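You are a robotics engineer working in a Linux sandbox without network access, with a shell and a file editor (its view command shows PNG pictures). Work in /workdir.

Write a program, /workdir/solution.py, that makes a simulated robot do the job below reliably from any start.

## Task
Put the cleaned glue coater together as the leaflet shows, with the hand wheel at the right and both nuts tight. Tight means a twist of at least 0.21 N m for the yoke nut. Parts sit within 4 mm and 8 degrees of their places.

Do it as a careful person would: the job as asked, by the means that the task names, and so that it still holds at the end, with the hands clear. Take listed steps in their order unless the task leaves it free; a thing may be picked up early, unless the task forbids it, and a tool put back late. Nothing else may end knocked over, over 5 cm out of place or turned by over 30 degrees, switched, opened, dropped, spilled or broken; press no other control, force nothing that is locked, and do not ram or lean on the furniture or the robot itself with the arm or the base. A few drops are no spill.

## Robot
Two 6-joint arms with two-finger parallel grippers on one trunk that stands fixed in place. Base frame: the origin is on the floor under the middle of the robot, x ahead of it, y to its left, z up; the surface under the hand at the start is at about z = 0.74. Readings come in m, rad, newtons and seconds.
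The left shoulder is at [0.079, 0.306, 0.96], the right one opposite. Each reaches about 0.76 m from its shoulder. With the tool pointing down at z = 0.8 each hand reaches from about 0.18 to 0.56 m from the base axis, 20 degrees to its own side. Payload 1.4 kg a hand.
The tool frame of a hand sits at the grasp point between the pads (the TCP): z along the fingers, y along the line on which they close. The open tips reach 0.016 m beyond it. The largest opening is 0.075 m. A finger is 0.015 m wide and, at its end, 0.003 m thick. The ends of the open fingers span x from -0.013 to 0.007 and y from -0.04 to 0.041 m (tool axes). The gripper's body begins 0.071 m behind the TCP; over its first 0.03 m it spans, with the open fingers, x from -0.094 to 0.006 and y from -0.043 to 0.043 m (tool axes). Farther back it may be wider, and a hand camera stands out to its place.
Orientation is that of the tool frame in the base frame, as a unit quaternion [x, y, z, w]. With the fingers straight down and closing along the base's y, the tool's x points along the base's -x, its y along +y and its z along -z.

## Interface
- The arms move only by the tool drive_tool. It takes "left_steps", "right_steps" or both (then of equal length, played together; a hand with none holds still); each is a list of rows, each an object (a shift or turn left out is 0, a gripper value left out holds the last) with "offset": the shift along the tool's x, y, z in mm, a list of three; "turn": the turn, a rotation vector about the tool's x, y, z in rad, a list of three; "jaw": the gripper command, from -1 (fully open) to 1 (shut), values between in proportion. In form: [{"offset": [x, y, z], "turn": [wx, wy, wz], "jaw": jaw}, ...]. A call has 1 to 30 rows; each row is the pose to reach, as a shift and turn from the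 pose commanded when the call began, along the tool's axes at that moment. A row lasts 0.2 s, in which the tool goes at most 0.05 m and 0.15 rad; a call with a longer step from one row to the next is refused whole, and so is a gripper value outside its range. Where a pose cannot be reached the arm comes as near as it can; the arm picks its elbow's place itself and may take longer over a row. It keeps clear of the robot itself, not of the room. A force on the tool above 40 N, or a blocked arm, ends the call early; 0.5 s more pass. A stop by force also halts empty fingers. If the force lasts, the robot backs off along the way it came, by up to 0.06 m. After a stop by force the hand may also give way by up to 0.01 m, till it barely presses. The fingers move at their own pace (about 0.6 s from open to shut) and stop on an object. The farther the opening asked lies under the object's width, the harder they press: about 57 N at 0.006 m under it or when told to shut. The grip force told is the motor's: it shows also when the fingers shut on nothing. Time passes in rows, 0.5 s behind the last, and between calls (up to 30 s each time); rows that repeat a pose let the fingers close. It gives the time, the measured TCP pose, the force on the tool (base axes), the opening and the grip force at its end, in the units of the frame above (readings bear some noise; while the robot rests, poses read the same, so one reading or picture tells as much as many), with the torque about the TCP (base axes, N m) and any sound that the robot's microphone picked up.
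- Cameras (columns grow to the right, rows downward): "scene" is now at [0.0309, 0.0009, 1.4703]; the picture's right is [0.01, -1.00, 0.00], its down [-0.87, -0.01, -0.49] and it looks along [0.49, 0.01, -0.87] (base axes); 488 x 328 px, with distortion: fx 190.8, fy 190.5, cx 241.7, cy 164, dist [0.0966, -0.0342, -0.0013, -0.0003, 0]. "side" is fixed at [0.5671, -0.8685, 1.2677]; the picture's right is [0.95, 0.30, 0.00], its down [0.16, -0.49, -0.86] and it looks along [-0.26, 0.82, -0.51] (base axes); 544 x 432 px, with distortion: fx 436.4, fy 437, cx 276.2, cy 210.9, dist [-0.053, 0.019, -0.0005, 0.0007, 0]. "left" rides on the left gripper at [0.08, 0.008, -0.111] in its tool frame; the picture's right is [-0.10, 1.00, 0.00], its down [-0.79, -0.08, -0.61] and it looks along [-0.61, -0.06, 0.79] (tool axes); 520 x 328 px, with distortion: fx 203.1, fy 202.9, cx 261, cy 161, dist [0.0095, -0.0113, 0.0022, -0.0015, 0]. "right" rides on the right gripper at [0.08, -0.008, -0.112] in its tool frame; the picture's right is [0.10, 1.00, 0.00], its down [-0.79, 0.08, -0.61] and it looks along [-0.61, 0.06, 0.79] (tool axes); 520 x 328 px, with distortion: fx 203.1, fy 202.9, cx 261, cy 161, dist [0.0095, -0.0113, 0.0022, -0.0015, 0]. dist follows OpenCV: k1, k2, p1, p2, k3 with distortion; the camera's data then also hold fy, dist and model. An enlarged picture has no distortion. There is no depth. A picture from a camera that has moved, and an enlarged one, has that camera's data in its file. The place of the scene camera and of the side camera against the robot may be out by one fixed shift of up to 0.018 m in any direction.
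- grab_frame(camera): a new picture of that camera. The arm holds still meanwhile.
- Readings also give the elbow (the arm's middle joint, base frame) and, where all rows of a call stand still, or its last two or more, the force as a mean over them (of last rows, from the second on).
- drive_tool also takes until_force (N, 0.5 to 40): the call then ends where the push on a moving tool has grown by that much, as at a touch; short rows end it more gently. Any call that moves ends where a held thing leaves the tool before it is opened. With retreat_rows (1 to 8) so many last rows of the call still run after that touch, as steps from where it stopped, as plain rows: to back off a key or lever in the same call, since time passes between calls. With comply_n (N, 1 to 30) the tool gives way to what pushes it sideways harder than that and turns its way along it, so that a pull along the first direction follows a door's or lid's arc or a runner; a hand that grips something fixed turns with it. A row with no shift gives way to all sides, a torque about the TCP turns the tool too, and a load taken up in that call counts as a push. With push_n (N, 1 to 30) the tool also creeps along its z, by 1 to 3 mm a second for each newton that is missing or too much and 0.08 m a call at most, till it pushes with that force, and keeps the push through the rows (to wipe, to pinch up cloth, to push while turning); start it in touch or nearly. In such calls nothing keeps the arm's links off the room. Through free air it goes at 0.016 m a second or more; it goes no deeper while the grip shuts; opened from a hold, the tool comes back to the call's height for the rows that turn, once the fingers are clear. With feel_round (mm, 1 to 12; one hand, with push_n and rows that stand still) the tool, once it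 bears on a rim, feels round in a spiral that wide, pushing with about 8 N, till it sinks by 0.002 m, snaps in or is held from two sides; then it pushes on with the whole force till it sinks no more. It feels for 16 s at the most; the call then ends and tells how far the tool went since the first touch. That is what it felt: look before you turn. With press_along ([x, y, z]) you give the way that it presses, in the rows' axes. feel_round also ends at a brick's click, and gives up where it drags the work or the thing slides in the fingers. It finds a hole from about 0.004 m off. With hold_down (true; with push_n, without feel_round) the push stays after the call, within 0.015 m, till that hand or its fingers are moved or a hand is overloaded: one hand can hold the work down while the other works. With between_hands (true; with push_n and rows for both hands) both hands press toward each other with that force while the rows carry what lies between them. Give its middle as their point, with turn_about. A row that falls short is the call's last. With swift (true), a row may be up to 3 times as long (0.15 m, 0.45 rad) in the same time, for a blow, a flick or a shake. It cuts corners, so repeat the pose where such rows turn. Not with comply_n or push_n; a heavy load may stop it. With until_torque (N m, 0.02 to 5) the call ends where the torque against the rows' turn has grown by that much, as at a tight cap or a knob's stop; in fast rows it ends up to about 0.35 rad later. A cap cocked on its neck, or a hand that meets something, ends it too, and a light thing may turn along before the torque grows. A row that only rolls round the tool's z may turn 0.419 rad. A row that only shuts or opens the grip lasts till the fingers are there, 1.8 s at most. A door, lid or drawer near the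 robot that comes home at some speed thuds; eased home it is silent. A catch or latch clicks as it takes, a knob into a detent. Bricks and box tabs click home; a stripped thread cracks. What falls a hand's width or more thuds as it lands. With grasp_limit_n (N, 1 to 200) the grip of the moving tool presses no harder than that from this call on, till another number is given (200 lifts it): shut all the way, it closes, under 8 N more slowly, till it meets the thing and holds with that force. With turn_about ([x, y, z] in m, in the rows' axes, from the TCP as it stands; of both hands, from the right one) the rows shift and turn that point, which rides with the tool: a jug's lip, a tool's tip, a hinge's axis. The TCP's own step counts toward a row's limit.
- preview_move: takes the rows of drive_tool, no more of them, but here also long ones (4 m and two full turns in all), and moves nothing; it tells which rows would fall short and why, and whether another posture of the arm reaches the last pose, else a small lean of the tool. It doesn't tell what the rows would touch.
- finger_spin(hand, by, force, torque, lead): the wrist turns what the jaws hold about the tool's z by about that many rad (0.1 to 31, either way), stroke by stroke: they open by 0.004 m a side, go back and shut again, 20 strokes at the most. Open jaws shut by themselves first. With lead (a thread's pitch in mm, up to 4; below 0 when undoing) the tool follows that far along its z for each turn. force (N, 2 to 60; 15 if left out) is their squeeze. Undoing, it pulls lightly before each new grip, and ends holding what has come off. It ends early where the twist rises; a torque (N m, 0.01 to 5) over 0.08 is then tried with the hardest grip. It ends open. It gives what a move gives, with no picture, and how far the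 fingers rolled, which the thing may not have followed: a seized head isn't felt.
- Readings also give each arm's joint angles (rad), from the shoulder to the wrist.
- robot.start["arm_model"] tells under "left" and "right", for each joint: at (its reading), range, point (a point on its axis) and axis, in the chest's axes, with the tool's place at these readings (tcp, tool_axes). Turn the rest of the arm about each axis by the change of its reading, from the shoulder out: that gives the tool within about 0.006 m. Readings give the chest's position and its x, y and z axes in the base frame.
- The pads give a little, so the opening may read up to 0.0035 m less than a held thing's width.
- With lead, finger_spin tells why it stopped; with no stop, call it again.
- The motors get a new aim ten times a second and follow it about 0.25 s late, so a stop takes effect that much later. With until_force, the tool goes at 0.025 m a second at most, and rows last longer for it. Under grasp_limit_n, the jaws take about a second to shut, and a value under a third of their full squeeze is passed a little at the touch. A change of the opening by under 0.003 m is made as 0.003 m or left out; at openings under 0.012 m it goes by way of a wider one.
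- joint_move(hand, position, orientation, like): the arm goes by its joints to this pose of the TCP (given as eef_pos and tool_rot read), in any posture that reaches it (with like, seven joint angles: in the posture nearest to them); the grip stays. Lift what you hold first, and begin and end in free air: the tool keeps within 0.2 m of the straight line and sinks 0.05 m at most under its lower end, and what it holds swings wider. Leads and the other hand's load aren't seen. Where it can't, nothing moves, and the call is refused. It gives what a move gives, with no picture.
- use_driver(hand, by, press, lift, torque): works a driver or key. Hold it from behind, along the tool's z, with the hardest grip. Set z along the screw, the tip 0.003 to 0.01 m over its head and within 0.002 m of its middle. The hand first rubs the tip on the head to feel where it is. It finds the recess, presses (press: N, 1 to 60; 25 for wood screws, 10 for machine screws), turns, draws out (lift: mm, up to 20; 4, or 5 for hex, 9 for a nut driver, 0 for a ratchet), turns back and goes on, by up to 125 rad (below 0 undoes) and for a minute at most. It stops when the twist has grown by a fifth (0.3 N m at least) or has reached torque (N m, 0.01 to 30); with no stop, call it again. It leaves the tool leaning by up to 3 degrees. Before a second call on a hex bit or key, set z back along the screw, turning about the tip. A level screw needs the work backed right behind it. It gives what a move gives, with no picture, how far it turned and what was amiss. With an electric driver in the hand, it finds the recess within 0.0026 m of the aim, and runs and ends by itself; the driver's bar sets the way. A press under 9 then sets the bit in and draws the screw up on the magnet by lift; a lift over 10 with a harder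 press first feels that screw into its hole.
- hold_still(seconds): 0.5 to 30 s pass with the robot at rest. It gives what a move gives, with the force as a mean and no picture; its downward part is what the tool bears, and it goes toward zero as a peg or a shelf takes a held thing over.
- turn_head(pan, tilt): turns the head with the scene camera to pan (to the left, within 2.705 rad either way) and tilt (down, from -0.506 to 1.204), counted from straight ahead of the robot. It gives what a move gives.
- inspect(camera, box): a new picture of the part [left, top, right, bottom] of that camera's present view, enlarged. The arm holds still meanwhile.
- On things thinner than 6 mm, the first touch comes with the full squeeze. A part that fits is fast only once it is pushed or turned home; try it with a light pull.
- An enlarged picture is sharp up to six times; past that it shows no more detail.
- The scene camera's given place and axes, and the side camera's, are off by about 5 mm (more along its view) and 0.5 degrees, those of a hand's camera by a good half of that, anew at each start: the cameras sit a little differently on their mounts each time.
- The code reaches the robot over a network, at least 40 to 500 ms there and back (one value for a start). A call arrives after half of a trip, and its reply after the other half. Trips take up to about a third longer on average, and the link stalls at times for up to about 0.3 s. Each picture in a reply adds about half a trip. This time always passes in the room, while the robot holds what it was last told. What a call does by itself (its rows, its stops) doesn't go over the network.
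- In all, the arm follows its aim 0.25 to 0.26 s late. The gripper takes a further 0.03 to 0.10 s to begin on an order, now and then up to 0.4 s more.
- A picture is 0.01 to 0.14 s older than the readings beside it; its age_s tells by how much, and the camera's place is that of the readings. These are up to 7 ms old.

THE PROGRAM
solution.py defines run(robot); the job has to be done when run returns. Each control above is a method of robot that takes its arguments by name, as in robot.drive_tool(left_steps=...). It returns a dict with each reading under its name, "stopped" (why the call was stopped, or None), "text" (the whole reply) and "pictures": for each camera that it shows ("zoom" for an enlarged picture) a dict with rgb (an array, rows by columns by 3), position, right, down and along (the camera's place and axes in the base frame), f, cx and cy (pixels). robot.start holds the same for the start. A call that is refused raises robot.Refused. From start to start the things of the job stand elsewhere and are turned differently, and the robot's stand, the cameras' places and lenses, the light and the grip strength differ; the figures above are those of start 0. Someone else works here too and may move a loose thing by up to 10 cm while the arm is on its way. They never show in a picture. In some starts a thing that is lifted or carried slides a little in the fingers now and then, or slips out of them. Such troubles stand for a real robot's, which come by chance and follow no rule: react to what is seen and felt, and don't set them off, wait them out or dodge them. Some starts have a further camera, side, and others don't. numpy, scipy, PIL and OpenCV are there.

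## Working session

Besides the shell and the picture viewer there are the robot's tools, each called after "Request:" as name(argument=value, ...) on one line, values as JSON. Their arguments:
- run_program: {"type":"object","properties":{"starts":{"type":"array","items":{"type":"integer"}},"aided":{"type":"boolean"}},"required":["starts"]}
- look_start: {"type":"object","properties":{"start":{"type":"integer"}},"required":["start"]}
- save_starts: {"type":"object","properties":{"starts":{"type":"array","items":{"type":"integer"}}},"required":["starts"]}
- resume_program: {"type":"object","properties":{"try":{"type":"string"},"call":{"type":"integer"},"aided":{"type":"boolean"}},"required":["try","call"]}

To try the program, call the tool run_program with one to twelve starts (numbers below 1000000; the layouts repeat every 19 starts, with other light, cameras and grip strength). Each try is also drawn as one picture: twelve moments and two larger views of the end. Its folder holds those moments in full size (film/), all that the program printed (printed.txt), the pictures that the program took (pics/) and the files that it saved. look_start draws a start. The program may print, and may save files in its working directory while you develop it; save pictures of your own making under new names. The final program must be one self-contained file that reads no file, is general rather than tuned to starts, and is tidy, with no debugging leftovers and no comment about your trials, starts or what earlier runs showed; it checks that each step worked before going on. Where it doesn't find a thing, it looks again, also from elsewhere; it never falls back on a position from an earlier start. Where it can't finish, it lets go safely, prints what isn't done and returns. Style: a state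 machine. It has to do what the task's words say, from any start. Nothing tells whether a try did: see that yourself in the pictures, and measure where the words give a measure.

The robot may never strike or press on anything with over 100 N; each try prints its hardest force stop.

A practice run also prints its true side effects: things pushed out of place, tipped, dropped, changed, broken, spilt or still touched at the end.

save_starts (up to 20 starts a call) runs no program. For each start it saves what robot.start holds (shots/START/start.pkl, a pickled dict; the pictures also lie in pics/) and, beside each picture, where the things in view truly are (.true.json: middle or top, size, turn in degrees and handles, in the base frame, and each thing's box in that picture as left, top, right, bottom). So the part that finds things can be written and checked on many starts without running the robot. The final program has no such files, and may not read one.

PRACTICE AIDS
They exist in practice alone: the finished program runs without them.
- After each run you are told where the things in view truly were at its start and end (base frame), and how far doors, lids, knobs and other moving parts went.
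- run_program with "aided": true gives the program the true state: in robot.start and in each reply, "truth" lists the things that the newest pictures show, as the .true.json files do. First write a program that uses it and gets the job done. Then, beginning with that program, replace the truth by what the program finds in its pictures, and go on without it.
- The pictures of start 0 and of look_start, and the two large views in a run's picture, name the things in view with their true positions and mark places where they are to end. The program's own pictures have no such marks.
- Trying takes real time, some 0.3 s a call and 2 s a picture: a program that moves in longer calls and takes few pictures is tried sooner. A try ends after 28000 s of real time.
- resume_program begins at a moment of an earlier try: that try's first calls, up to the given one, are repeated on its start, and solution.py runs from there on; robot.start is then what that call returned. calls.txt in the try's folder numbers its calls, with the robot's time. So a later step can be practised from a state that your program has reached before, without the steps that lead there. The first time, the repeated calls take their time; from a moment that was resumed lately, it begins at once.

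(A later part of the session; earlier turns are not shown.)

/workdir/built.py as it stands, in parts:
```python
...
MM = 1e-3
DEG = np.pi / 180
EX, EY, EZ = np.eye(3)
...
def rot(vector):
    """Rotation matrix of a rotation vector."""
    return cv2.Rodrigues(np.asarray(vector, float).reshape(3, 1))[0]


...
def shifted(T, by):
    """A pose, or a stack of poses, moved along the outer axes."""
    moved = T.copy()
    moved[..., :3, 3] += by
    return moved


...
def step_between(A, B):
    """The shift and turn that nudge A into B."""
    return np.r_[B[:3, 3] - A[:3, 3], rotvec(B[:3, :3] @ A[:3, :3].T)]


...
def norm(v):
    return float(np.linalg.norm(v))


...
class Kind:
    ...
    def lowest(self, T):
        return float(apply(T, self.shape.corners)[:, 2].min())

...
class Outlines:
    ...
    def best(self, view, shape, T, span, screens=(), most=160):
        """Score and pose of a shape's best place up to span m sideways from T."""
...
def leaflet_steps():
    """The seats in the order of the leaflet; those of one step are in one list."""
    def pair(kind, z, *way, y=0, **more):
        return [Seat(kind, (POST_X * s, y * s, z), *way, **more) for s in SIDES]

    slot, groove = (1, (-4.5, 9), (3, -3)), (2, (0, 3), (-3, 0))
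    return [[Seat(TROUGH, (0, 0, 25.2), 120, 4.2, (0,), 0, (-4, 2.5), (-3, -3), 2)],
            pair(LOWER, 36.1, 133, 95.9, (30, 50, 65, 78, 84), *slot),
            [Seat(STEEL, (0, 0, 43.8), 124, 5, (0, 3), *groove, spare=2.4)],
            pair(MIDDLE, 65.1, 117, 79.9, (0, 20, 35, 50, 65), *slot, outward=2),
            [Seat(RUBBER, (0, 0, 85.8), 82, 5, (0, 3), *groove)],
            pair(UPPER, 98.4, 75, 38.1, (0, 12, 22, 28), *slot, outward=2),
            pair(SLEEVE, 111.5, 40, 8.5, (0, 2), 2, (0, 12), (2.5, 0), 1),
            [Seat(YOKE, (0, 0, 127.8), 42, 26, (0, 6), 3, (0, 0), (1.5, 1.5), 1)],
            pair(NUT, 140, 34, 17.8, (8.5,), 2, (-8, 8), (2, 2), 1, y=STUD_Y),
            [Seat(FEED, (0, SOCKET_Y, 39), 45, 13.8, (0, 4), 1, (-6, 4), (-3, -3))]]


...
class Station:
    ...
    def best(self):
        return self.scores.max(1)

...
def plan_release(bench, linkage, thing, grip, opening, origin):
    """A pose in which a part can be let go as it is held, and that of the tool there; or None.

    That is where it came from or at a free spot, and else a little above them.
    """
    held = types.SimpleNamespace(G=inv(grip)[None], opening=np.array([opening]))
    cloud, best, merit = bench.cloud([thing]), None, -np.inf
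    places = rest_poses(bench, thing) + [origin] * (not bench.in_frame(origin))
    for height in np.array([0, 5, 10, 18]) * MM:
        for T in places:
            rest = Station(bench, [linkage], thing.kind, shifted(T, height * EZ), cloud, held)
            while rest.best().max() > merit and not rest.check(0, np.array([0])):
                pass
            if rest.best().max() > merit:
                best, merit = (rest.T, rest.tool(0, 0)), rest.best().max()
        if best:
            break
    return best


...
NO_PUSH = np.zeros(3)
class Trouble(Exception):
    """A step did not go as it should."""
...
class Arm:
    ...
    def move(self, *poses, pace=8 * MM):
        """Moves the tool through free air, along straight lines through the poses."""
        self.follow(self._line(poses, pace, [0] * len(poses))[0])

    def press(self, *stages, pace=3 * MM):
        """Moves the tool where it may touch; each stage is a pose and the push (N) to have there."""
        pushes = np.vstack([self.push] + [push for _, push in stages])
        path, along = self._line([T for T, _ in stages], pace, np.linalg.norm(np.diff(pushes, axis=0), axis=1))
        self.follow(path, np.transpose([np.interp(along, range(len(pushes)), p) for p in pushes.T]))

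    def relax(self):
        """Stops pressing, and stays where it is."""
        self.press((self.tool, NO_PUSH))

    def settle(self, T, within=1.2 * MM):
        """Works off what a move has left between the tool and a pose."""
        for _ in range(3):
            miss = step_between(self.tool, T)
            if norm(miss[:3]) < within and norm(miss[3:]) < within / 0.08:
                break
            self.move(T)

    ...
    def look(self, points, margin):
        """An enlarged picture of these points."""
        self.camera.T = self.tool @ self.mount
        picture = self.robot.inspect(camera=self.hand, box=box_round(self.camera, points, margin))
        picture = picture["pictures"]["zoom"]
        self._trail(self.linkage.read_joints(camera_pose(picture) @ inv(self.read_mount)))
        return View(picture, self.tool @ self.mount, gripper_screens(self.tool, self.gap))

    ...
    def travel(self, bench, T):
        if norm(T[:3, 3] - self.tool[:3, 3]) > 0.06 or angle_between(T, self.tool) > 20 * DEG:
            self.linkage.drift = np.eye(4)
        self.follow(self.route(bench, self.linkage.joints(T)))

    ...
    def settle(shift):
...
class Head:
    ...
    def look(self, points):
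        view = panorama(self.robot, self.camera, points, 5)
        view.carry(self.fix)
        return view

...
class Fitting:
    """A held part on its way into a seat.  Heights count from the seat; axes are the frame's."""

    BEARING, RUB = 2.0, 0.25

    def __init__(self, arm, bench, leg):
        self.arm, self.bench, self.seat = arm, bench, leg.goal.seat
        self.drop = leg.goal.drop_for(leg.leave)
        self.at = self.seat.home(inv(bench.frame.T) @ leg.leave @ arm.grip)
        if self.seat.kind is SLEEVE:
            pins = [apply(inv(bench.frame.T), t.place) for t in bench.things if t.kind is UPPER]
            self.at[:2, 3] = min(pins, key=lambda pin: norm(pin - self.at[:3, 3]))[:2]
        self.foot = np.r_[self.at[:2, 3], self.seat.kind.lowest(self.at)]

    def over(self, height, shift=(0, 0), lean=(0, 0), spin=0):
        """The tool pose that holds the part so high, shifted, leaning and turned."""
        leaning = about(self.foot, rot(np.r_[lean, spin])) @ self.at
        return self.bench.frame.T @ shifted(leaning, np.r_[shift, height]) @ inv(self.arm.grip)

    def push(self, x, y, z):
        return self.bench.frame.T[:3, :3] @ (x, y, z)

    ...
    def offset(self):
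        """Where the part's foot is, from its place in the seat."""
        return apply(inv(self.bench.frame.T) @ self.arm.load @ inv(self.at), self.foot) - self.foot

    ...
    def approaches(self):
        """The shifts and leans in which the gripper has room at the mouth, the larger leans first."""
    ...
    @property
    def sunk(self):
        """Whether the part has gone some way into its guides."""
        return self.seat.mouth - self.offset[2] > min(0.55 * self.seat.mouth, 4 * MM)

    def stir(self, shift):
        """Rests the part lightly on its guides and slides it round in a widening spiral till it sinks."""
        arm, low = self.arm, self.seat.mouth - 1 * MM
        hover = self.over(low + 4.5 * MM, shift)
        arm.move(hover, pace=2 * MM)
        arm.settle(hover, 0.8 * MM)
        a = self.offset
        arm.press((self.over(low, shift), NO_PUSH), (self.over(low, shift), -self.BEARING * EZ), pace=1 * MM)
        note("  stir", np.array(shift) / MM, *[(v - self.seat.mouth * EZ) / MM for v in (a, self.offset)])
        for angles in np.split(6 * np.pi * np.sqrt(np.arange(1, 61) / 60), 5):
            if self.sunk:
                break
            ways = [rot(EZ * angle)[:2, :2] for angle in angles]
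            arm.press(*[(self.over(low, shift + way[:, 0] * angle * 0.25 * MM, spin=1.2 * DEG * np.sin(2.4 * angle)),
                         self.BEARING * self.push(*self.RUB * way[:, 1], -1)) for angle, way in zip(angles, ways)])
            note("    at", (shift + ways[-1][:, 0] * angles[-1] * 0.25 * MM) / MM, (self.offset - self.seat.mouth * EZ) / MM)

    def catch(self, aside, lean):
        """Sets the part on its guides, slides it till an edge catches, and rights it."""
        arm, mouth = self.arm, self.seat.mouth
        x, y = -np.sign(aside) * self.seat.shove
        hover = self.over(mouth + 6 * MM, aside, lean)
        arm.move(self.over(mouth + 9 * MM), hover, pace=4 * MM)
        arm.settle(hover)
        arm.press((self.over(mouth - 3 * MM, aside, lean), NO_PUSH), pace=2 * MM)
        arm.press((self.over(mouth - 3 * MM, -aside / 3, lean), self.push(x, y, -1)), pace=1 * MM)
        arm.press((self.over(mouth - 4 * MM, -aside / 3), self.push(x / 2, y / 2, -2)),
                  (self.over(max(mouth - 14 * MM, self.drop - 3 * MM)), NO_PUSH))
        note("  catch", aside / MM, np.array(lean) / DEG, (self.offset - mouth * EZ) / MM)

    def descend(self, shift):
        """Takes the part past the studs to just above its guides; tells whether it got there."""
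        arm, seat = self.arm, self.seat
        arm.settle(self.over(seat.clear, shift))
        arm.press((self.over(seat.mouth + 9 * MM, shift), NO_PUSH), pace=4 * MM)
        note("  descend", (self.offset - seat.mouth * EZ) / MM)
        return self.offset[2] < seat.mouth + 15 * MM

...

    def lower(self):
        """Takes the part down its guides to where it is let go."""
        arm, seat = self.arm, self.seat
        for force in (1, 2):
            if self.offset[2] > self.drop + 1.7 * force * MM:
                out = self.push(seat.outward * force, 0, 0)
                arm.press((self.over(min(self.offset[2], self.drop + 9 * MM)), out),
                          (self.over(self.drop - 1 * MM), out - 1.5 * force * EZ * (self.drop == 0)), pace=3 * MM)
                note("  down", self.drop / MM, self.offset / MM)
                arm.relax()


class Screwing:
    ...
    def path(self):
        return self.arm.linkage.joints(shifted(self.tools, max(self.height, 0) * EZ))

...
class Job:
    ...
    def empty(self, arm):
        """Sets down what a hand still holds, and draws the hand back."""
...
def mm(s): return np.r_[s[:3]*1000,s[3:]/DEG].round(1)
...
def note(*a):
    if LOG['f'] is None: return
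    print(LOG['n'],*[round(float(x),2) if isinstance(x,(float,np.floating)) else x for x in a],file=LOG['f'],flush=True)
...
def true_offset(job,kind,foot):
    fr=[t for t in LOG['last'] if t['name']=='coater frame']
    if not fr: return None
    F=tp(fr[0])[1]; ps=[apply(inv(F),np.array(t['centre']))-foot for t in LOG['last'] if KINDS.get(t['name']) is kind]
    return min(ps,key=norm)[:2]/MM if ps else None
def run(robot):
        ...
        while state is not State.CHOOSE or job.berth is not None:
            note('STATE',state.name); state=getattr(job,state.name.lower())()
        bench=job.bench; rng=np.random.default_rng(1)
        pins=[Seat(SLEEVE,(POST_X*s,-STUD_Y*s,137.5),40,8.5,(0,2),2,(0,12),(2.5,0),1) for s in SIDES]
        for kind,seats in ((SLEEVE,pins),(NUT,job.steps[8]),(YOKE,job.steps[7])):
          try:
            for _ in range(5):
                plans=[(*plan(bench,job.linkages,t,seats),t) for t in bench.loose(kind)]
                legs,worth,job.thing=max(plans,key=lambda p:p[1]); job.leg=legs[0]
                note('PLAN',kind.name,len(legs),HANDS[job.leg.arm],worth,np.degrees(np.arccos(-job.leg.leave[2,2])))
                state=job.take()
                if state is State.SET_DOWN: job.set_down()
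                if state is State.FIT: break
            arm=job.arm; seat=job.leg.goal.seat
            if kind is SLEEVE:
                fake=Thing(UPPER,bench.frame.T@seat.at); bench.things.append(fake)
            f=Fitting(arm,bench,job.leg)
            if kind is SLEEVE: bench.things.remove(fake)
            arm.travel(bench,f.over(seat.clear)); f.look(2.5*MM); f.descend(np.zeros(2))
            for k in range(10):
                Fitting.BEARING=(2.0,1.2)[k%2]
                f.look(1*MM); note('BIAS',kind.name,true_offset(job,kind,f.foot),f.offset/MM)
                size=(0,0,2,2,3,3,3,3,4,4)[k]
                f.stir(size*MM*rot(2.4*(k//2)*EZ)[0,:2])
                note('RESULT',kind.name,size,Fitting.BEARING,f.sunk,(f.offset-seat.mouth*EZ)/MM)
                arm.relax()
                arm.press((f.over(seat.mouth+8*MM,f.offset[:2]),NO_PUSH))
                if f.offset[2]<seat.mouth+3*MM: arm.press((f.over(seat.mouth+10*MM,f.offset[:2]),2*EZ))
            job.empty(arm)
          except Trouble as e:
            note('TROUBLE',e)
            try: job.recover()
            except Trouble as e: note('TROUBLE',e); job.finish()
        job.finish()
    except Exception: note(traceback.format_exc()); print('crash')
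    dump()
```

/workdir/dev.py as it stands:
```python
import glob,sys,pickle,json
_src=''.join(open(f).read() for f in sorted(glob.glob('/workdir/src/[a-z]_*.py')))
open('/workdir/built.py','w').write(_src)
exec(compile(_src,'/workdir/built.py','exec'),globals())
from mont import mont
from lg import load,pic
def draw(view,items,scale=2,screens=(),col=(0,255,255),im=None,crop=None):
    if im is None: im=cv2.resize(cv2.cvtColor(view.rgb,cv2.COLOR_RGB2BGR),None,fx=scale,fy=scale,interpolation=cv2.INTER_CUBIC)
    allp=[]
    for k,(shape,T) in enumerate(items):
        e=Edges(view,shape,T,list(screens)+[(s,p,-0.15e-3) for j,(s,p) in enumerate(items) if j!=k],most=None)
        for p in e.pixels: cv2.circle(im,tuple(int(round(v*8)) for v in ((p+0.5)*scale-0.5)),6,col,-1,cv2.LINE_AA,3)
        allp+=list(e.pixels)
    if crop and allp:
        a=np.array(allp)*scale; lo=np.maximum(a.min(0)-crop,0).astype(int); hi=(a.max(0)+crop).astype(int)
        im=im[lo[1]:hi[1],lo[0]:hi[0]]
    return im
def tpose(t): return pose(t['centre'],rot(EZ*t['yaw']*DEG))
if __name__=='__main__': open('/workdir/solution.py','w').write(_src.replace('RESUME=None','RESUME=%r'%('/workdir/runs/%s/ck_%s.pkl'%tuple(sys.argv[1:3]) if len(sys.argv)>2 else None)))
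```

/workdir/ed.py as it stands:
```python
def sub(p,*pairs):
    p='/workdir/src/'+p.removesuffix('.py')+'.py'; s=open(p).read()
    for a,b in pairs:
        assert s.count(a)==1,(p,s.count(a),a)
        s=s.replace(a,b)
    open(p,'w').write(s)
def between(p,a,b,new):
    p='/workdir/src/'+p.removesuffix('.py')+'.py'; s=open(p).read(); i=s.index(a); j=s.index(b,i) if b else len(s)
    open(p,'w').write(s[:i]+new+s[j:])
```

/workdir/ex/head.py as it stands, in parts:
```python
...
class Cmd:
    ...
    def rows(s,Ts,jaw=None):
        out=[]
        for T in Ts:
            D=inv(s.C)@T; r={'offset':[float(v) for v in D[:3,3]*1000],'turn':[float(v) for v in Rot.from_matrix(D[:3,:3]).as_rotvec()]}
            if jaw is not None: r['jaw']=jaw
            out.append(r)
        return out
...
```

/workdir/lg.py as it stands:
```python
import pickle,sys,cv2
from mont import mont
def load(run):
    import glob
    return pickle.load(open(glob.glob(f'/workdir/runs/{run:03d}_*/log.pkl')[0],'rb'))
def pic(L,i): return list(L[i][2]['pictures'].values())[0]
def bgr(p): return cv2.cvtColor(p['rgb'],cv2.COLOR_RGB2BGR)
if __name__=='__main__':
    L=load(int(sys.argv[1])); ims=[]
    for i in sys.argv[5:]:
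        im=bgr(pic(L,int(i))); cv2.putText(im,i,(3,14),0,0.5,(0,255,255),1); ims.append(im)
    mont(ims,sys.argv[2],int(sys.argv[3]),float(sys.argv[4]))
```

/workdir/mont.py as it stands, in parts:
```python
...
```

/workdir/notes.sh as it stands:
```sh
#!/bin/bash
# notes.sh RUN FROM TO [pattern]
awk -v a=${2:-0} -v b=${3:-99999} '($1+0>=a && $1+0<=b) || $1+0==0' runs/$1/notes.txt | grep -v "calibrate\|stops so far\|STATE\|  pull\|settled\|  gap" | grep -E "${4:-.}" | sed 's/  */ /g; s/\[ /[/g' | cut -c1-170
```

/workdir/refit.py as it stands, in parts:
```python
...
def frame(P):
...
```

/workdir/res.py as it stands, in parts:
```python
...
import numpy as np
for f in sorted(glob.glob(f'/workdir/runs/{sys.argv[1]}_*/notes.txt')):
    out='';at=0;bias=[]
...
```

```bash
cd /workdir; cat > /tmp/e3.py <<'E'
import sys; sys.path.insert(0,'/workdir')
from ed import *
sub('i_fit',
('''    BEARING, RUB = 2.0, 0.25
''','''    SPOTS = np.array([0.4 * MM * np.sqrt(k) * rot(2.4 * k * EZ)[0, :2] for k in range(150)])
    FORCE = 3.5
'''),
('''        self.foot = np.r_[self.at[:2, 3], self.seat.kind.lowest(self.at)]
''','''        self.foot = np.r_[self.at[:2, 3], self.seat.kind.lowest(self.at)]
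        self.landings, self.slip = [], np.zeros(2)
'''))
between('i_fit','    def stir(','    def catch(','''    def likeliest(self):
        """The shift at which the guides most likely lie, after the landings that missed them."""
        chance = (1 + (np.linalg.norm(self.SPOTS, axis=1) / (2.2 * MM)) ** 2) ** -2.5
        for landing in self.landings:
            chance *= 1 - 0.8 * np.exp(-(np.linalg.norm(self.SPOTS - landing, axis=1) / (1.5 * MM)) ** 2)
        return self.SPOTS[chance.argmax()]

    def peck(self):
        """Sets the part straight down on its guides, presses it and rocks it a little."""
        arm, shift = self.arm, self.likeliest() - self.slip
        spin = 0.7 * DEG * np.sin(2.4 * len(self.landings))
        hover, low = (self.over(self.seat.mouth + h * MM, shift, spin=spin) for h in (3.5, -1.5))
        arm.move(hover, pace=2 * MM)
        arm.settle(hover, 0.8 * MM)
        a = self.offset
        rocking = [(0, 0), (1.5, 0), (0, 1.5), (-1.5, 0), (0, -1.5), (0, 0)]
        arm.press((low, NO_PUSH), *[(low, self.push(x, y, -self.FORCE)) for x, y in rocking], pace=1 * MM)
        self.landings.append(self.offset[:2])
        self.slip += 0.35 * np.clip(self.offset[:2] - shift - self.slip, -2 * MM, 2 * MM)
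        note("  peck", shift / MM, *[(v - self.seat.mouth * EZ) / MM for v in (a, self.offset)])

''')
between('i_fit','    def descend(','    def lower(','''    def descend(self):
        """Takes the part past the studs to just above its guides."""
        arm, seat = self.arm, self.seat
        for shift in self.SPOTS[[0, 13, 14, 15, 40, 41]]:
            arm.settle(self.over(seat.clear, shift))
            arm.press((self.over(seat.mouth + 9 * MM, shift), NO_PUSH), pace=4 * MM)
            note("  descend", (self.offset - seat.mouth * EZ) / MM)
            if self.offset[2] < seat.mouth + 15 * MM:
                return
            arm.press((self.over(seat.clear, self.offset[:2]), NO_PUSH))
            self.look(1.5 * MM)
        raise Trouble(f"the {seat.kind.name} does not get past the studs")

    def enter(self):
        """Brings the part from above into its guides."""
        arm, seat = self.arm, self.seat
        arm.travel(self.bench, self.over(seat.clear))
        self.look(2.5 * MM)
        self.descend()
        for attempt in range(14 + 3 * seat.pecks):
            if attempt % 4 == 0:
                self.look(1 * MM)
            catches, pecks = divmod(attempt, seat.pecks + 1)
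            if pecks < seat.pecks:
                self.peck()
            else:
                ways = self.approaches()
                self.catch(*ways[(seat.tries + catches) % len(ways)])
            if self.depth > self.deep - 1.5 * MM:
                arm.relax()
                self.look(1.5 * MM)
                note("  depth", (self.offset - seat.mouth * EZ) / MM, mm(step_between(self.bench.frame.T @ self.at, arm.load))[3:])
                if self.depth > self.deep and norm(self.offset[:2]) < 4.5 * MM:
                    return
            arm.press((self.over(seat.mouth + 7 * MM, self.offset[:2]), NO_PUSH))
        raise Trouble(f"the {seat.kind.name} does not go in")

''')
between('i_fit','    def sunk(','    def likeliest(','''    def depth(self):
        """How far the part has gone into its guides."""
        return self.seat.mouth - self.offset[2]

''')
sub('i_fit',('''        self.landings, self.slip =''','''        self.deep = min(0.55 * self.seat.mouth, 4 * MM)
        self.landings, self.slip ='''))
sub('d_reach',('40, 8.5, (0, 2), 2,','40, 8.5, (0, 2), 6,'),('42, 26, (0, 6), 3,','42, 26, (0, 6), 6,'),('34, 17.8, (8.5,), 2,','34, 17.8, (8.5,), 4,'))
sub('e_plan',('''            while rest.best().max() > merit and''','''            rest.scores += 2 * (T[2, 2] > 0.99)
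            while rest.best().max() > merit and'''))
between('y_exp','            arm.travel(bench,f.over(seat.clear))','            job.empty(arm)','''            arm.travel(bench,f.over(seat.clear)); f.look(2.5*MM); f.descend()
            at=f.at.copy(); foot=f.foot.copy()
            for k in range(6):
                Fitting.FORCE=(3.5,2.2)[k%2]
                size=(0,0,1.5,1.5,2.5,2.5)[k]; d=np.r_[size*MM*rot(2.4*(k//2)*EZ)[0,:2],0]
                f.look(1*MM); note('BIAS',kind.name,true_offset(job,kind,f.foot),f.offset/MM)
                f.at=shifted(at,d); f.foot=foot+d; f.landings=[]; f.slip=np.zeros(2); n=0
                for n in range(16):
                    f.peck(); ok=f.depth>f.deep
                    if ok: note('IN',(f.offset+d)/MM); arm.relax()
                    arm.press((f.over(seat.mouth+7*MM,f.offset[:2]),NO_PUSH))
                    if f.offset[2]<seat.mouth+2*MM: arm.press((f.over(seat.mouth+8*MM,f.offset[:2]),2*EZ))
                    if ok: break
                note('RESULT',kind.name,size,Fitting.FORCE,ok,n+1)
                f.at=at; f.foot=foot
''')
sub('y_exp',('job.leg=legs[0]\n','\n                if not legs: raise Trouble("no plan")\n                job.leg=legs[0]\n'))
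E
python3 /tmp/e3.py; sed -i "s/if w\[1\]=='RESULT'.*/if w[1]=='RESULT': out+=(w[6] if w[5]=='True' else 'X')+(b if w[3]=='0' else '')+' '/" res.py; python3 dev.py
```

```text
(no output)
```

Request:
run_program(starts=[4,18,21,27,6,10], aided=true)

```text
start 4: the program ran to its end; ended at 1648 s after 852 calls; force stops 0; side effects: none; picture: runs/029_start4/film.png
truly, at the start (base frame, m): coater frame middle [0.477, 0.113, 0.814], turned 121.0 degrees; glue trough middle [0.312, 0.54, 0.76], turned -111.0 degrees; feed table middle [0.306, 0.324, 0.773], turned -139.0 degrees; steel roller middle [0.426, 0.404, 0.777], turned -90.0 degrees; rubber roller middle [0.506, 0.415, 0.777], turned -90.0 degrees; yoke middle [0.58, 0.405, 0.761], turned -90.0 degrees; lower bearing middle [0.359, -0.144, 0.757], turned -159.0 degrees; middle bearing middle [0.304, -0.31, 0.77], turned 28.0 degrees; upper bearing middle [0.33, -0.193, 0.761], turned 97.0 degrees; spring sleeve middle [0.428, -0.32, 0.759], turned 76.0 degrees; lower bearing middle [0.46, -0.083, 0.757], turned -132.0 degrees; middle bearing middle [0.392, -0.222, 0.77], turned -179.0 degrees; upper bearing middle [0.527, -0.198, 0.761], turned 16.0 degrees; spring sleeve middle [0.407, -0.275, 0.759], turned 50.0 degrees; yoke nut middle [0.593, -0.251, 0.757], turned -134.0 degrees; yoke nut middle [0.637, -0.307, 0.752], turned -71.0 degrees
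truly, at the end (base frame, m): coater frame middle [0.407, 0.108, 0.814], turned 123.0 degrees; glue trough middle [0.312, 0.54, 0.76], turned -111.0 degrees; feed table middle [0.306, 0.324, 0.773], turned -139.0 degrees; steel roller middle [0.426, 0.404, 0.777], turned -90.0 degrees; rubber roller middle [0.506, 0.415, 0.777], turned -90.0 degrees; yoke middle [0.579, 0.405, 0.761], turned -90.0 degrees; lower bearing middle [0.359, -0.144, 0.757], turned -159.0 degrees; middle bearing middle [0.304, -0.31, 0.77], turned 28.0 degrees; upper bearing middle [0.33, -0.193, 0.761], turned 97.0 degrees; spring sleeve middle [0.425, -0.322, 0.759], turned 37.0 degrees; lower bearing middle [0.46, -0.083, 0.757], turned -132.0 degrees; middle bearing middle [0.392, -0.222, 0.77], turned -179.0 degrees; upper bearing middle [0.527, -0.197, 0.761], turned 16.0 degrees; spring sleeve middle [0.407, -0.275, 0.759], turned 50.0 degrees; yoke nut middle [0.593, -0.25, 0.757], turned -88.0 degrees; yoke nut middle [0.637, -0.307, 0.752], turned -71.0 degrees

start 18: the program ran to its end; ended at 1825 s after 828 calls; force stops 0; side effects: none; picture: runs/029_start18/film.png
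truly, at the start (base frame, m): coater frame middle [0.556, 0.047, 0.814], turned -99.0 degrees; glue trough middle [0.371, 0.407, 0.76], turned 38.0 degrees; feed table middle [0.371, 0.203, 0.773], turned -100.0 degrees; steel roller middle [0.476, 0.354, 0.777], turned -90.0 degrees; rubber roller middle [0.556, 0.365, 0.777], turned -90.0 degrees; yoke middle [0.63, 0.355, 0.761], turned -90.0 degrees; lower bearing middle [0.517, -0.394, 0.755], turned -128.0 degrees; middle bearing middle [0.473, -0.202, 0.77], turned -174.0 degrees; upper bearing middle [0.368, -0.175, 0.761], turned -98.0 degrees; spring sleeve middle [0.339, -0.399, 0.75], turned -92.0 degrees; lower bearing middle [0.534, -0.098, 0.757], turned -82.0 degrees; middle bearing middle [0.43, -0.201, 0.77], turned -146.0 degrees; upper bearing middle [0.492, -0.251, 0.761], turned 147.0 degrees; spring sleeve middle [0.507, -0.298, 0.759], turned -138.0 degrees; yoke nut middle [0.601, -0.232, 0.757], turned 117.0 degrees; yoke nut middle [0.611, -0.356, 0.757], turned -125.0 degrees
truly, at the end (base frame, m): coater frame middle [0.408, 0.058, 0.814], turned -98.0 degrees; glue trough middle [0.371, 0.407, 0.76], turned 38.0 degrees; feed table middle [0.383, 0.286, 0.773], turned 0.0 degrees; steel roller middle [0.476, 0.354, 0.777], turned -90.0 degrees; rubber roller middle [0.556, 0.365, 0.777], turned -90.0 degrees; yoke middle [0.631, 0.354, 0.761], turned -90.0 degrees; lower bearing middle [0.517, -0.394, 0.755], turned -127.0 degrees; middle bearing middle [0.473, -0.202, 0.77], turned -174.0 degrees; upper bearing middle [0.368, -0.175, 0.761], turned -98.0 degrees; spring sleeve middle [0.339, -0.399, 0.75], turned -92.0 degrees; lower bearing middle [0.534, -0.098, 0.757],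 turned -82.0 degrees; middle bearing middle [0.43, -0.201, 0.77], turned -146.0 degrees; upper bearing middle [0.492, -0.251, 0.761], turned 147.0 degrees; spring sleeve middle [0.39, -0.314, 0.759], turned -132.0 degrees; yoke nut middle [0.414, -0.478, 0.752], turned -105.0 degrees; yoke nut middle [0.611, -0.356, 0.757], turned -125.0 degrees

start 21: the program ran to its end; ended at 1850 s after 924 calls; force stops 0; side effects: none; picture: runs/029_start21/film.png
truly, at the start (base frame, m): coater frame middle [0.505, 0.025, 0.814], turned -94.0 degrees; glue trough middle [0.314, 0.438, 0.76], turned -52.0 degrees; feed table middle [0.321, 0.262, 0.773], turned -124.0 degrees; steel roller middle [0.426, 0.304, 0.777], turned -90.0 degrees; rubber roller middle [0.506, 0.315, 0.777], turned -90.0 degrees; yoke middle [0.58, 0.305, 0.761], turned -90.0 degrees; lower bearing middle [0.37, -0.286, 0.757], turned 170.0 degrees; middle bearing middle [0.376, -0.475, 0.756], turned 28.0 degrees; upper bearing middle [0.418, -0.418, 0.761], turned 86.0 degrees; spring sleeve middle [0.359, -0.232, 0.759], turned -166.0 degrees; lower bearing middle [0.454, -0.107, 0.75], turned 114.0 degrees; middle bearing middle [0.424, -0.245, 0.77], turned -76.0 degrees; upper bearing middle [0.46, -0.372, 0.761], turned -10.0 degrees; spring sleeve middle [0.508, -0.273, 0.759], turned -54.0 degrees; yoke nut middle [0.7, -0.329, 0.748], turned 146.0 degrees; yoke nut middle [0.618, -0.379, 0.757], turned 162.0 degrees
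truly, at the end (base frame, m): coater frame middle [0.38, 0.038, 0.814], turned -93.0 degrees; glue trough middle [0.314, 0.438, 0.76], turned -52.0 degrees; feed table middle [0.321, 0.262, 0.773], turned -124.0 degrees; steel roller middle [0.426, 0.304, 0.777], turned -90.0 degrees; rubber roller middle [0.506, 0.315, 0.777], turned -90.0 degrees; yoke middle [0.579, 0.307, 0.761], turned -94.0 degrees; lower bearing middle [0.37, -0.286, 0.757], turned 170.0 degrees; middle bearing middle [0.376, -0.475, 0.756], turned 28.0 degrees; upper bearing middle [0.418, -0.418, 0.761], turned 86.0 degrees; spring sleeve middle [0.337, -0.154, 0.759], turned -156.0 degrees; lower bearing middle [0.454, -0.107, 0.75], turned 114.0 degrees; middle bearing middle [0.424, -0.245, 0.77], turned -76.0 degrees; upper bearing middle [0.46, -0.372, 0.761], turned -10.0 degrees; spring sleeve middle [0.508, -0.273, 0.759], turned -54.0 degrees; yoke nut middle [0.7, -0.329, 0.748], turned 146.0 degrees; yoke nut middle [0.32, -0.372, 0.757], turned 171.0 degrees

start 27: the program ran to its end; ended at 1705 s after 812 calls; force stops 0; side effects: none; picture: runs/029_start27/film.png
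truly, at the start (base frame, m): coater frame middle [0.559, -0.006, 0.814], turned 150.0 degrees; glue trough middle [0.43, 0.38, 0.76], turned -90.0 degrees; feed table middle [0.393, 0.189, 0.773], turned 86.0 degrees; steel roller middle [0.526, 0.304, 0.777], turned -90.0 degrees; rubber roller middle [0.606, 0.315, 0.777], turned -90.0 degrees; yoke middle [0.68, 0.305, 0.761], turned -90.0 degrees; lower bearing middle [0.409, -0.183, 0.757], turned -167.0 degrees; middle bearing middle [0.563, -0.468, 0.75], turned -102.0 degrees; upper bearing middle [0.421, -0.383, 0.761], turned 135.0 degrees; spring sleeve middle [0.401, -0.231, 0.759], turned -88.0 degrees; lower bearing middle [0.545, -0.149, 0.757], turned 67.0 degrees; middle bearing middle [0.517, -0.258, 0.77], turned -113.0 degrees; upper bearing middle [0.506, -0.363, 0.761], turned 174.0 degrees; spring sleeve middle [0.609, -0.312, 0.759], turned 89.0 degrees; yoke nut middle [0.687, -0.215, 0.757], turned -64.0 degrees; yoke nut middle [0.768, -0.301, 0.748], turned -73.0 degrees
truly, at the end (base frame, m): coater frame middle [0.494, 0.023, 0.814], turned 152.0 degrees; glue trough middle [0.43, 0.38, 0.76], turned -90.0 degrees; feed table middle [0.393, 0.189, 0.773], turned 86.0 degrees; steel roller middle [0.526, 0.304, 0.777], turned -90.0 degrees; rubber roller middle [0.606, 0.315, 0.777], turned -90.0 degrees; yoke middle [0.478, 0.547, 0.744], turned -140.0 degrees; lower bearing middle [0.409, -0.183, 0.757], turned -167.0 degrees; middle bearing middle [0.563, -0.468, 0.75], turned -102.0 degrees; upper bearing middle [0.421, -0.383, 0.761], turned 135.0 degrees; spring sleeve middle [0.4, -0.092, 0.75], turned -80.0 degrees; lower bearing middle [0.545, -0.149, 0.757], turned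 67.0 degrees; middle bearing middle [0.517, -0.258, 0.77], turned -113.0 degrees; upper bearing middle [0.506, -0.363, 0.761], turned 174.0 degrees; spring sleeve middle [0.609, -0.312, 0.759], turned 89.0 degrees; yoke nut middle [0.423, -0.291, 0.761], turned -75.0 degrees; yoke nut middle [0.768, -0.301, 0.748], turned -73.0 degrees

start 6: the program ran to its end; ended at 1489 s after 669 calls; force stops 0; side effects: none; picture: runs/029_start6/film.png
truly, at the start (base frame, m): coater frame middle [0.544, 0.006, 0.814], turned 14.0 degrees; glue trough middle [0.359, 0.468, 0.756], turned -135.0 degrees; feed table middle [0.375, 0.158, 0.773], turned 145.0 degrees; steel roller middle [0.479, 0.275, 0.777], turned -84.0 degrees; rubber roller middle [0.558, 0.294, 0.777], turned -84.0 degrees; yoke middle [0.633, 0.292, 0.761], turned -84.0 degrees; lower bearing middle [0.329, -0.244, 0.757], turned -38.0 degrees; middle bearing middle [0.624, -0.432, 0.77], turned 127.0 degrees; upper bearing middle [0.329, -0.363, 0.761], turned -144.0 degrees; spring sleeve middle [0.382, -0.249, 0.759], turned -114.0 degrees; lower bearing middle [0.519, -0.205, 0.757], turned -41.0 degrees; middle bearing middle [0.396, -0.206, 0.77], turned 50.0 degrees; upper bearing middle [0.539, -0.379, 0.761], turned 27.0 degrees; spring sleeve middle [0.459, -0.337, 0.759], turned -61.0 degrees; yoke nut middle [0.638, -0.205, 0.757], turned -82.0 degrees; yoke nut middle [0.608, -0.378, 0.757], turned -156.0 degrees
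truly, at the end (base frame, m): coater frame middle [0.438, 0.003, 0.814], turned 12.0 degrees; glue trough middle [0.359, 0.468, 0.756], turned -135.0 degrees; feed table middle [0.375, 0.158, 0.773], turned 145.0 degrees; steel roller middle [0.479, 0.275, 0.777], turned -84.0 degrees; rubber roller middle [0.558, 0.294, 0.777], turned -84.0 degrees; yoke middle [0.634, 0.291, 0.761], turned -84.0 degrees; lower bearing middle [0.329, -0.244, 0.757], turned -38.0 degrees; middle bearing middle [0.624, -0.432, 0.77], turned 127.0 degrees; upper bearing middle [0.329, -0.363, 0.761], turned -144.0 degrees; spring sleeve middle [0.382, -0.249, 0.759], turned -114.0 degrees; lower bearing middle [0.519, -0.205, 0.757], turned -41.0 degrees; middle bearing middle [0.396, -0.206, 0.77], turned 50.0 degrees; upper bearing middle [0.539, -0.379, 0.761], turned 27.0 degrees; spring sleeve middle [0.46, -0.298, 0.759], turned -43.0 degrees; yoke nut middle [0.638, -0.205, 0.757], turned -82.0 degrees; yoke nut middle [0.391, -0.058, 0.762], turned 39.0 degrees

start 10: the program ran to its end; ended at 1412 s after 670 calls; force stops 0; side effects: none; picture: runs/029_start10/film.png
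truly, at the start (base frame, m): coater frame middle [0.508, 0.06, 0.814], turned -83.0 degrees; glue trough middle [0.365, 0.421, 0.76], turned -115.0 degrees; feed table middle [0.396, 0.259, 0.773], turned 60.0 degrees; steel roller middle [0.478, 0.376, 0.777], turned -88.0 degrees; rubber roller middle [0.557, 0.39, 0.777], turned -88.0 degrees; yoke middle [0.632, 0.383, 0.761], turned -88.0 degrees; lower bearing middle [0.455, -0.169, 0.757], turned -55.0 degrees; middle bearing middle [0.342, -0.203, 0.77], turned -4.0 degrees; upper bearing middle [0.384, -0.294, 0.761], turned -49.0 degrees; spring sleeve middle [0.533, -0.402, 0.747], turned -16.0 degrees; lower bearing middle [0.538, -0.085, 0.757], turned -40.0 degrees; middle bearing middle [0.515, -0.195, 0.77], turned -90.0 degrees; upper bearing middle [0.492, -0.301, 0.761], turned -125.0 degrees; spring sleeve middle [0.584, -0.329, 0.759], turned -106.0 degrees; yoke nut middle [0.575, -0.209, 0.757], turned -125.0 degrees; yoke nut middle [0.657, -0.229, 0.757], turned -9.0 degrees
truly, at the end (base frame, m): coater frame middle [0.402, 0.05, 0.814], turned -83.0 degrees; glue trough middle [0.365, 0.421, 0.76], turned -115.0 degrees; feed table middle [0.396, 0.259, 0.773], turned 60.0 degrees; steel roller middle [0.478, 0.376, 0.777], turned -88.0 degrees; rubber roller middle [0.557, 0.39, 0.777], turned -88.0 degrees; yoke middle [0.635, 0.385, 0.761], turned -88.0 degrees; lower bearing middle [0.455, -0.169, 0.757], turned -55.0 degrees; middle bearing middle [0.342, -0.203, 0.77], turned -4.0 degrees; upper bearing middle [0.384, -0.294, 0.761], turned -49.0 degrees; spring sleeve middle [0.533, -0.402, 0.747], turned -16.0 degrees; lower bearing middle [0.538, -0.085, 0.757], turned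 -40.0 degrees; middle bearing middle [0.515, -0.195, 0.77], turned -90.0 degrees; upper bearing middle [0.492, -0.301, 0.761], turned -125.0 degrees; spring sleeve middle [0.392, -0.125, 0.759], turned -75.0 degrees; yoke nut middle [0.578, -0.211, 0.757], turned -121.0 degrees; yoke nut middle [0.657, -0.229, 0.757], turned -9.0 degrees
```

```bash
cd /workdir; python3 res.py 029
```

```text
029_start10 
  sleeve right tilt 20.12: 3(0,2) 9(0,1) 2 1 12 X 
  nut right tilt 25.12: 1(1,2) 1(1,1) 1 1 10 8 
  yoke left tilt 25.0: 1(-0,1) 1(-0,1) 1 1 9 7 
029_start18 
  sleeve right tilt 20.37: 2(0,2) X(-1,2) 3 7 9 8 
  nut right tilt 35.37: 3(0,-0) 8(1,0) 4 16 6 6 
  yoke left tilt 20.48: 1(-0,1) 1(-1,0) 1 1 X 8 
029_start21 
  sleeve right tilt 20.23: 8(1,0) 5(1,0) 1 X X X  !the right arm was stopped: stopped in row 14 (right hand): the held thing left the tool; the commanded pose is now the measured one  !the sleeve has slipped 
  nut right tilt 35.23: 7(-1,-1) 14(-1,-1) X 1 X X 
  yoke left tilt 9.94:  !the left arm was stopped: stopped in row 8 (left hand): the held thing left the tool; the commanded pose is now the measured one  !the yoke has slipped 
029_start27 
  sleeve right tilt 25.25: 2(-1,-1) 9(-1,-2) 1 1 1 11 
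  nut right tilt 34.87: 6(2,-2) 4(3,-3) 4 10 X X 
  yoke left tilt 29.92: 6(0,-1) 5(0,-0) 1 5 3 1 
029_start4 
  sleeve right tilt 30.17: 5(0,-0) 8(-1,-0) 5 9 X 11 
  nut right tilt 24.96: 11(0,-3) 6(-1,-2) 16 4 1 1 
  yoke left tilt 7.99: 1(-1,-1) 4(-0,-1) 1 4 2 X 
029_start6 
  sleeve right tilt 19.91: 1(-0,1) 2(-1,1) 3 5 X 15 
  nut right tilt 34.96: 1(0,0) 1(0,-1) 6 1 1 1  !the right arm was stopped: stopped in row 7 (right hand): the held thing left the tool; the commanded pose is now the measured one  !the nut has slipped 
  yoke left tilt 24.98: 1(-0,1) 1(0,0) 1 2 8 X 
```

```bash
cd /workdir; cat > pk.py <<'E'
import sys,re,glob
import numpy as np
np.set_printoptions(precision=1,suppress=True,linewidth=200)
num=lambda l:[float(x) for x in re.findall(r'-?\d+\.\d*(?:e-?\d+)?',l)]
D={}
for f in sorted(glob.glob(f'/workdir/runs/{sys.argv[1]}_*/notes.txt')):
    P=[];H={};rows=[];k=0
    for l in open(f):
        w=l.split()
        if len(w)<2: continue
        if w[1]=='PLAN': kind=w[2];k=0
        if w[1]=='BIAS': P=[]
        if w[1]=='peck': P.append(num(l))
        if w[1]=='IN': H.setdefault(kind,[]).append(num(l)[:2])
        if w[1]=='RESULT':
            d=float(w[3])*np.array([np.cos(2.4*(k//2)),-np.sin(2.4*(k//2))]); k+=1
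            for i,p in enumerate(P): rows.append((kind,np.array(p[:2])+d,np.array(p[2:4])+d,np.array(p[5:7])+d,p[7],w[5]=='True' and i==len(P)-1,w[4]))
    for kind,h in H.items():
        m=np.median(h,0); R=[r for r in rows if r[0]==kind]
        sl=np.array([r[3]-r[2] for r in R if not r[5]])
        print(f.split('/')[-2],kind,'hole',m,'sd',np.std(h,0),'hover-aim sd',np.std([r[2]-r[1] for r in R],0),'slide',sl.mean(0),sl.std(0),'z %.1f sd %.1f'%(np.mean([r[4] for r in R if not r[5]]),np.std([r[4] for r in R if not r[5]])))
        D.setdefault(kind,[]).extend((np.linalg.norm(r[3]-m),np.linalg.norm(r[2]-m),r[5],r[4]) for r in R)
for kind,R in D.items():
    R=np.array(R); print(kind,'hover distance -> success')
    for a in np.arange(0,4,0.5):
        s=R[(R[:,1]>=a)&(R[:,1]<a+.5)]; t=R[(R[:,0]>=a)&(R[:,0]<a+.5)&(R[:,2]==0)]; print('  ',a,len(s),int(s[:,2].sum()),' failed landings',len(t), 'z',t[:,3].mean().round(1) if len(t) else '')
E
python3 pk.py 029 2>/dev/null; ./notes.sh 029_start21 0 400 "BIAS|peck|IN|RESULT" | head -40
```

```text
029_start10 sleeve hole [-0.7 -1.7] sd [0.6 0.2] hover-aim sd [0.7 0.7] slide [ 0.6 -0.3] [1. 1.] z -2.3 sd 0.4
029_start10 nut hole [-0.9 -1.8] sd [0.7 0.6] hover-aim sd [0.7 0.6] slide [0.3 0.5] [1.1 0.4] z -0.3 sd 0.5
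029_start10 yoke hole [ 0.2 -0.6] sd [0.4 0.6] hover-aim sd [0.9 0.8] slide [-1.2 -0.5] [0.9 1.2] z -2.0 sd 0.4
029_start18 sleeve hole [-3.1  0.2] sd [0.5 0.5] hover-aim sd [0.8 0.5] slide [ 0.8 -0.1] [1.  0.6] z -2.1 sd 0.4
029_start18 nut hole [-2.4 -0.2] sd [0.5 0.7] hover-aim sd [0.6 0.5] slide [0.3 0.7] [0.8 0.6] z -1.1 sd 0.6
029_start18 yoke hole [ 0.8 -0.8] sd [0.6 0.4] hover-aim sd [0.4 0.5] slide [-0.1  0. ] [0.6 1. ] z -1.8 sd 0.6
029_start21 sleeve hole [ 2.  -2.4] sd [0.3 0.6] hover-aim sd [0.9 0.7] slide [ 0.5 -0.2] [1.1 0.8] z -1.8 sd 0.4
029_start21 nut hole [ 3.8 -2. ] sd [1.5 0.5] hover-aim sd [0.9 0.6] slide [1.  0.6] [1.2 0.8] z -1.6 sd 0.4
029_start27 sleeve hole [-0.1  0.2] sd [1.  2.3] hover-aim sd [0.6 1.6] slide [-0.1  0.4] [0.4 2.4] z -2.7 sd 0.7
029_start27 nut hole [-3.5  0.4] sd [0.4 0.3] hover-aim sd [0.7 1.2] slide [0.4 0.2] [0.9 1.6] z -1.9 sd 0.9
029_start27 yoke hole [ 1.5 -0.4] sd [1.4 1.3] hover-aim sd [0.9 0.5] slide [ 1.1 -0.2] [1.4 0.5] z -2.9 sd 0.6
029_start4 sleeve hole [ 0.  -2.4] sd [1.4 0.2] hover-aim sd [0.6 0.9] slide [-0.9  0.4] [0.9 1.2] z -1.2 sd 0.6
029_start4 nut hole [-0.8  3. ] sd [0.7 0.3] hover-aim sd [0.6 1. ] slide [-0.3  0.1] [0.6 1.6] z -1.8 sd 0.7
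029_start4 yoke hole [0.6 1. ] sd [0.4 0.5] hover-aim sd [1.  0.6] slide [-0.2  0.1] [1.1 0.7] z -2.5 sd 0.8
029_start6 sleeve hole [ 0.8 -0.7] sd [0.1 0.6] hover-aim sd [0.5 0.5] slide [-0.6 -0.3] [0.8 0.4] z -2.3 sd 0.4
029_start6 nut hole [ 0. -0.] sd [0.4 0.6] hover-aim sd [0.4 0.5] slide [-0.   0.4] [0.5 0.2] z -1.1 sd 0.3
029_start6 yoke hole [-0.5  1. ] sd [0.6 0.6] hover-aim sd [0.8 0.6] slide [-0.3 -0.1] [0.8 0.5] z -1.9 sd 0.6
sleeve hover distance -> success
   0.0 3 1  failed landings 3 z -2.0
   0.5 19 4  failed landings 3 z -2.7
   1.0 11 5  failed landings 10 z -2.1
   1.5 21 4  failed landings 19 z -2.0
   2.0 21 2  failed landings 18 z -1.8
   2.5 28 5  failed landings 26 z -1.9
   3.0 32 5  failed landings 27 z -1.8
   3.5 30 1  failed landings 30 z -2.0
nut hover distance -> success
   0.0 3 3  failed landings 2 z -2.4
   0.5 9 7  failed landings 1 z -0.9
   1.0 13 8  failed landings 7 z -1.1
   1.5 18 6  failed landings 8 z -1.4
   2.0 13 2  failed landings 11 z -1.6
   2.5 20 3  failed landings 15 z -1.6
   3.0 23 1  failed landings 23 z -1.4
   3.5 26 0  failed landings 26 z -1.6
yoke hover distance -> success
   0.0 4 3  failed landings 0 z 
   0.5 5 2  failed landings 4 z -2.4
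   1.0 17 11  failed landings 9 z -2.9
   1.5 18 5  failed landings 13 z -2.5
   2.0 14 1  failed landings 13 z -2.3
   2.5 10 1  failed landings 14 z -2.2
   3.0 17 2  failed landings 14 z -1.8
   3.5 9 0  failed landings 10 z -1.9
108 BIAS sleeve [-5.889 3.974] [-6.494 3.515 24.354]
113 peck [0. 0.] [0.335 -0.714 2.535] [-0.529 -0.472 -1.207]
120 peck [0.94 0.645] [1.585 0.429 3.17 ] [0.472 1.273 -0.777]
127 peck [1.347 -0.501] [0.755 -0.067 2.169] [0.819 -0.409 -0.909]
133 peck [-0.829 0.59 ] [-0.046 0.131 1.746] [-1.17 1.026 -1.501]
139 peck [0.278 -1.962] [1.603 -2.089 2.875] [0.533 -0.779 -1.913]
145 peck [-1.397 -1.628] [-0.984 -0.927 4.234] [-1.484 -1.369 -1.22 ]
151 peck [1.977 0.4 ] [1.25 1.107 4.696] [2.986 0.883 -0.793]
157 peck [0.108 -2.694] [-0.792 -1.942 4.473] [1.421 -3.473 -8.824]
157 IN [1.421 -3.473 -0.324]
159 RESULT sleeve 0 3.5 True 8
161 BIAS sleeve [-0.687 0.241] [-1.698 0.01 19.498]
166 peck [0. 0.] [-0.924 -0.266 3.809] [-1.077 0.009 -1.131]
172 peck [0.799 -0.553] [-0.013 -0.891 2.954] [0.601 -1.157 -1.654]
178 peck [1.069 0.689] [0.544 0.377 2.231] [1.076 0.142 -1.709]
184 peck [0.003 1.864] [-0.33 3.333 4.573] [0.38 1.778 -1.857]
188 peck [-0.862 -0.981] [-0.968 -0.704 3.648] [1.976 -2.352 -7.98 ]
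188 IN [1.976 -2.352 0.52 ]
190 RESULT sleeve 0 2.2 True 5
192 BIAS sleeve [1.363 -0.653] [0.337 -1.204 15.645]
197 peck [0. 0.] [0.889 0.354 3.011] [3.355 -0.963 -9.329]
197 IN [2.249 -1.977 -0.829]
199 RESULT sleeve 1.5 3.5 True 1
201 BIAS sleeve [0.364 -0.705] [-0.656 -0.834 15.963]
206 peck [0. 0.] [-1.345 0.644 5.037] [0.209 0.164 -1.212]
212 peck [-0.328 -1.004] [0.402 -1.68 2.929] [-0.772 -0.537 -1.74 ]
218 peck [1.17 -0.589] [-0.258 0.512 5.592] [1.519 -0.489 -1.795]
224 peck [-0.25 1.371] [0.749 1.714 3.379] [-0.357 1.447 -1.779]
230 peck [-0.078 -1.876] [-0.285 -1.917 4.62 ] [0.02 -1.933 -1.794]
236 peck [-1.937 0.543] [-1.703 1.409 2.602] [-0.479 0.295 -1.809]
241 peck [0.673 1.239] [1.026 1.14 2.779] [0.597 1.749 -1.453]
247 peck [-2.774 0.081] [-1.486 -1.055 3.768] [-2.759 -0.014 -2.062]
253 peck [1.64 0.789] [2.773 -0.581 3.52 ] [1.274 0.605 -1.419]
258 peck [-1.619 -1.712] [-0.924 -1.552 3.178] [-1.117 -1.265 -1.76 ]
264 peck [1.45 -1.946] [3.152 -3.202 2.395] [3.347 -3.3 -1.982]
270 peck [-2.597 1.791] [-1.813 2.004 2.456] [-0.4 1.814 -2.257]
276 peck [0.355 -1.564] [0.868 -2.361 2.69 ] [1.461 -2.227 -1.794]
282 peck [1.405 1.192] [2.58 1.365 2.758] [2.865 1.485 -1.095]
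288 peck [-3.361 2.247] [-3.545 1.766 4.779] [-4.088 2.329 -1.611]
294 peck [-2.417 1.478] [-3.591 1.542 4.403] [-2.493 0.986 -2.119]
```

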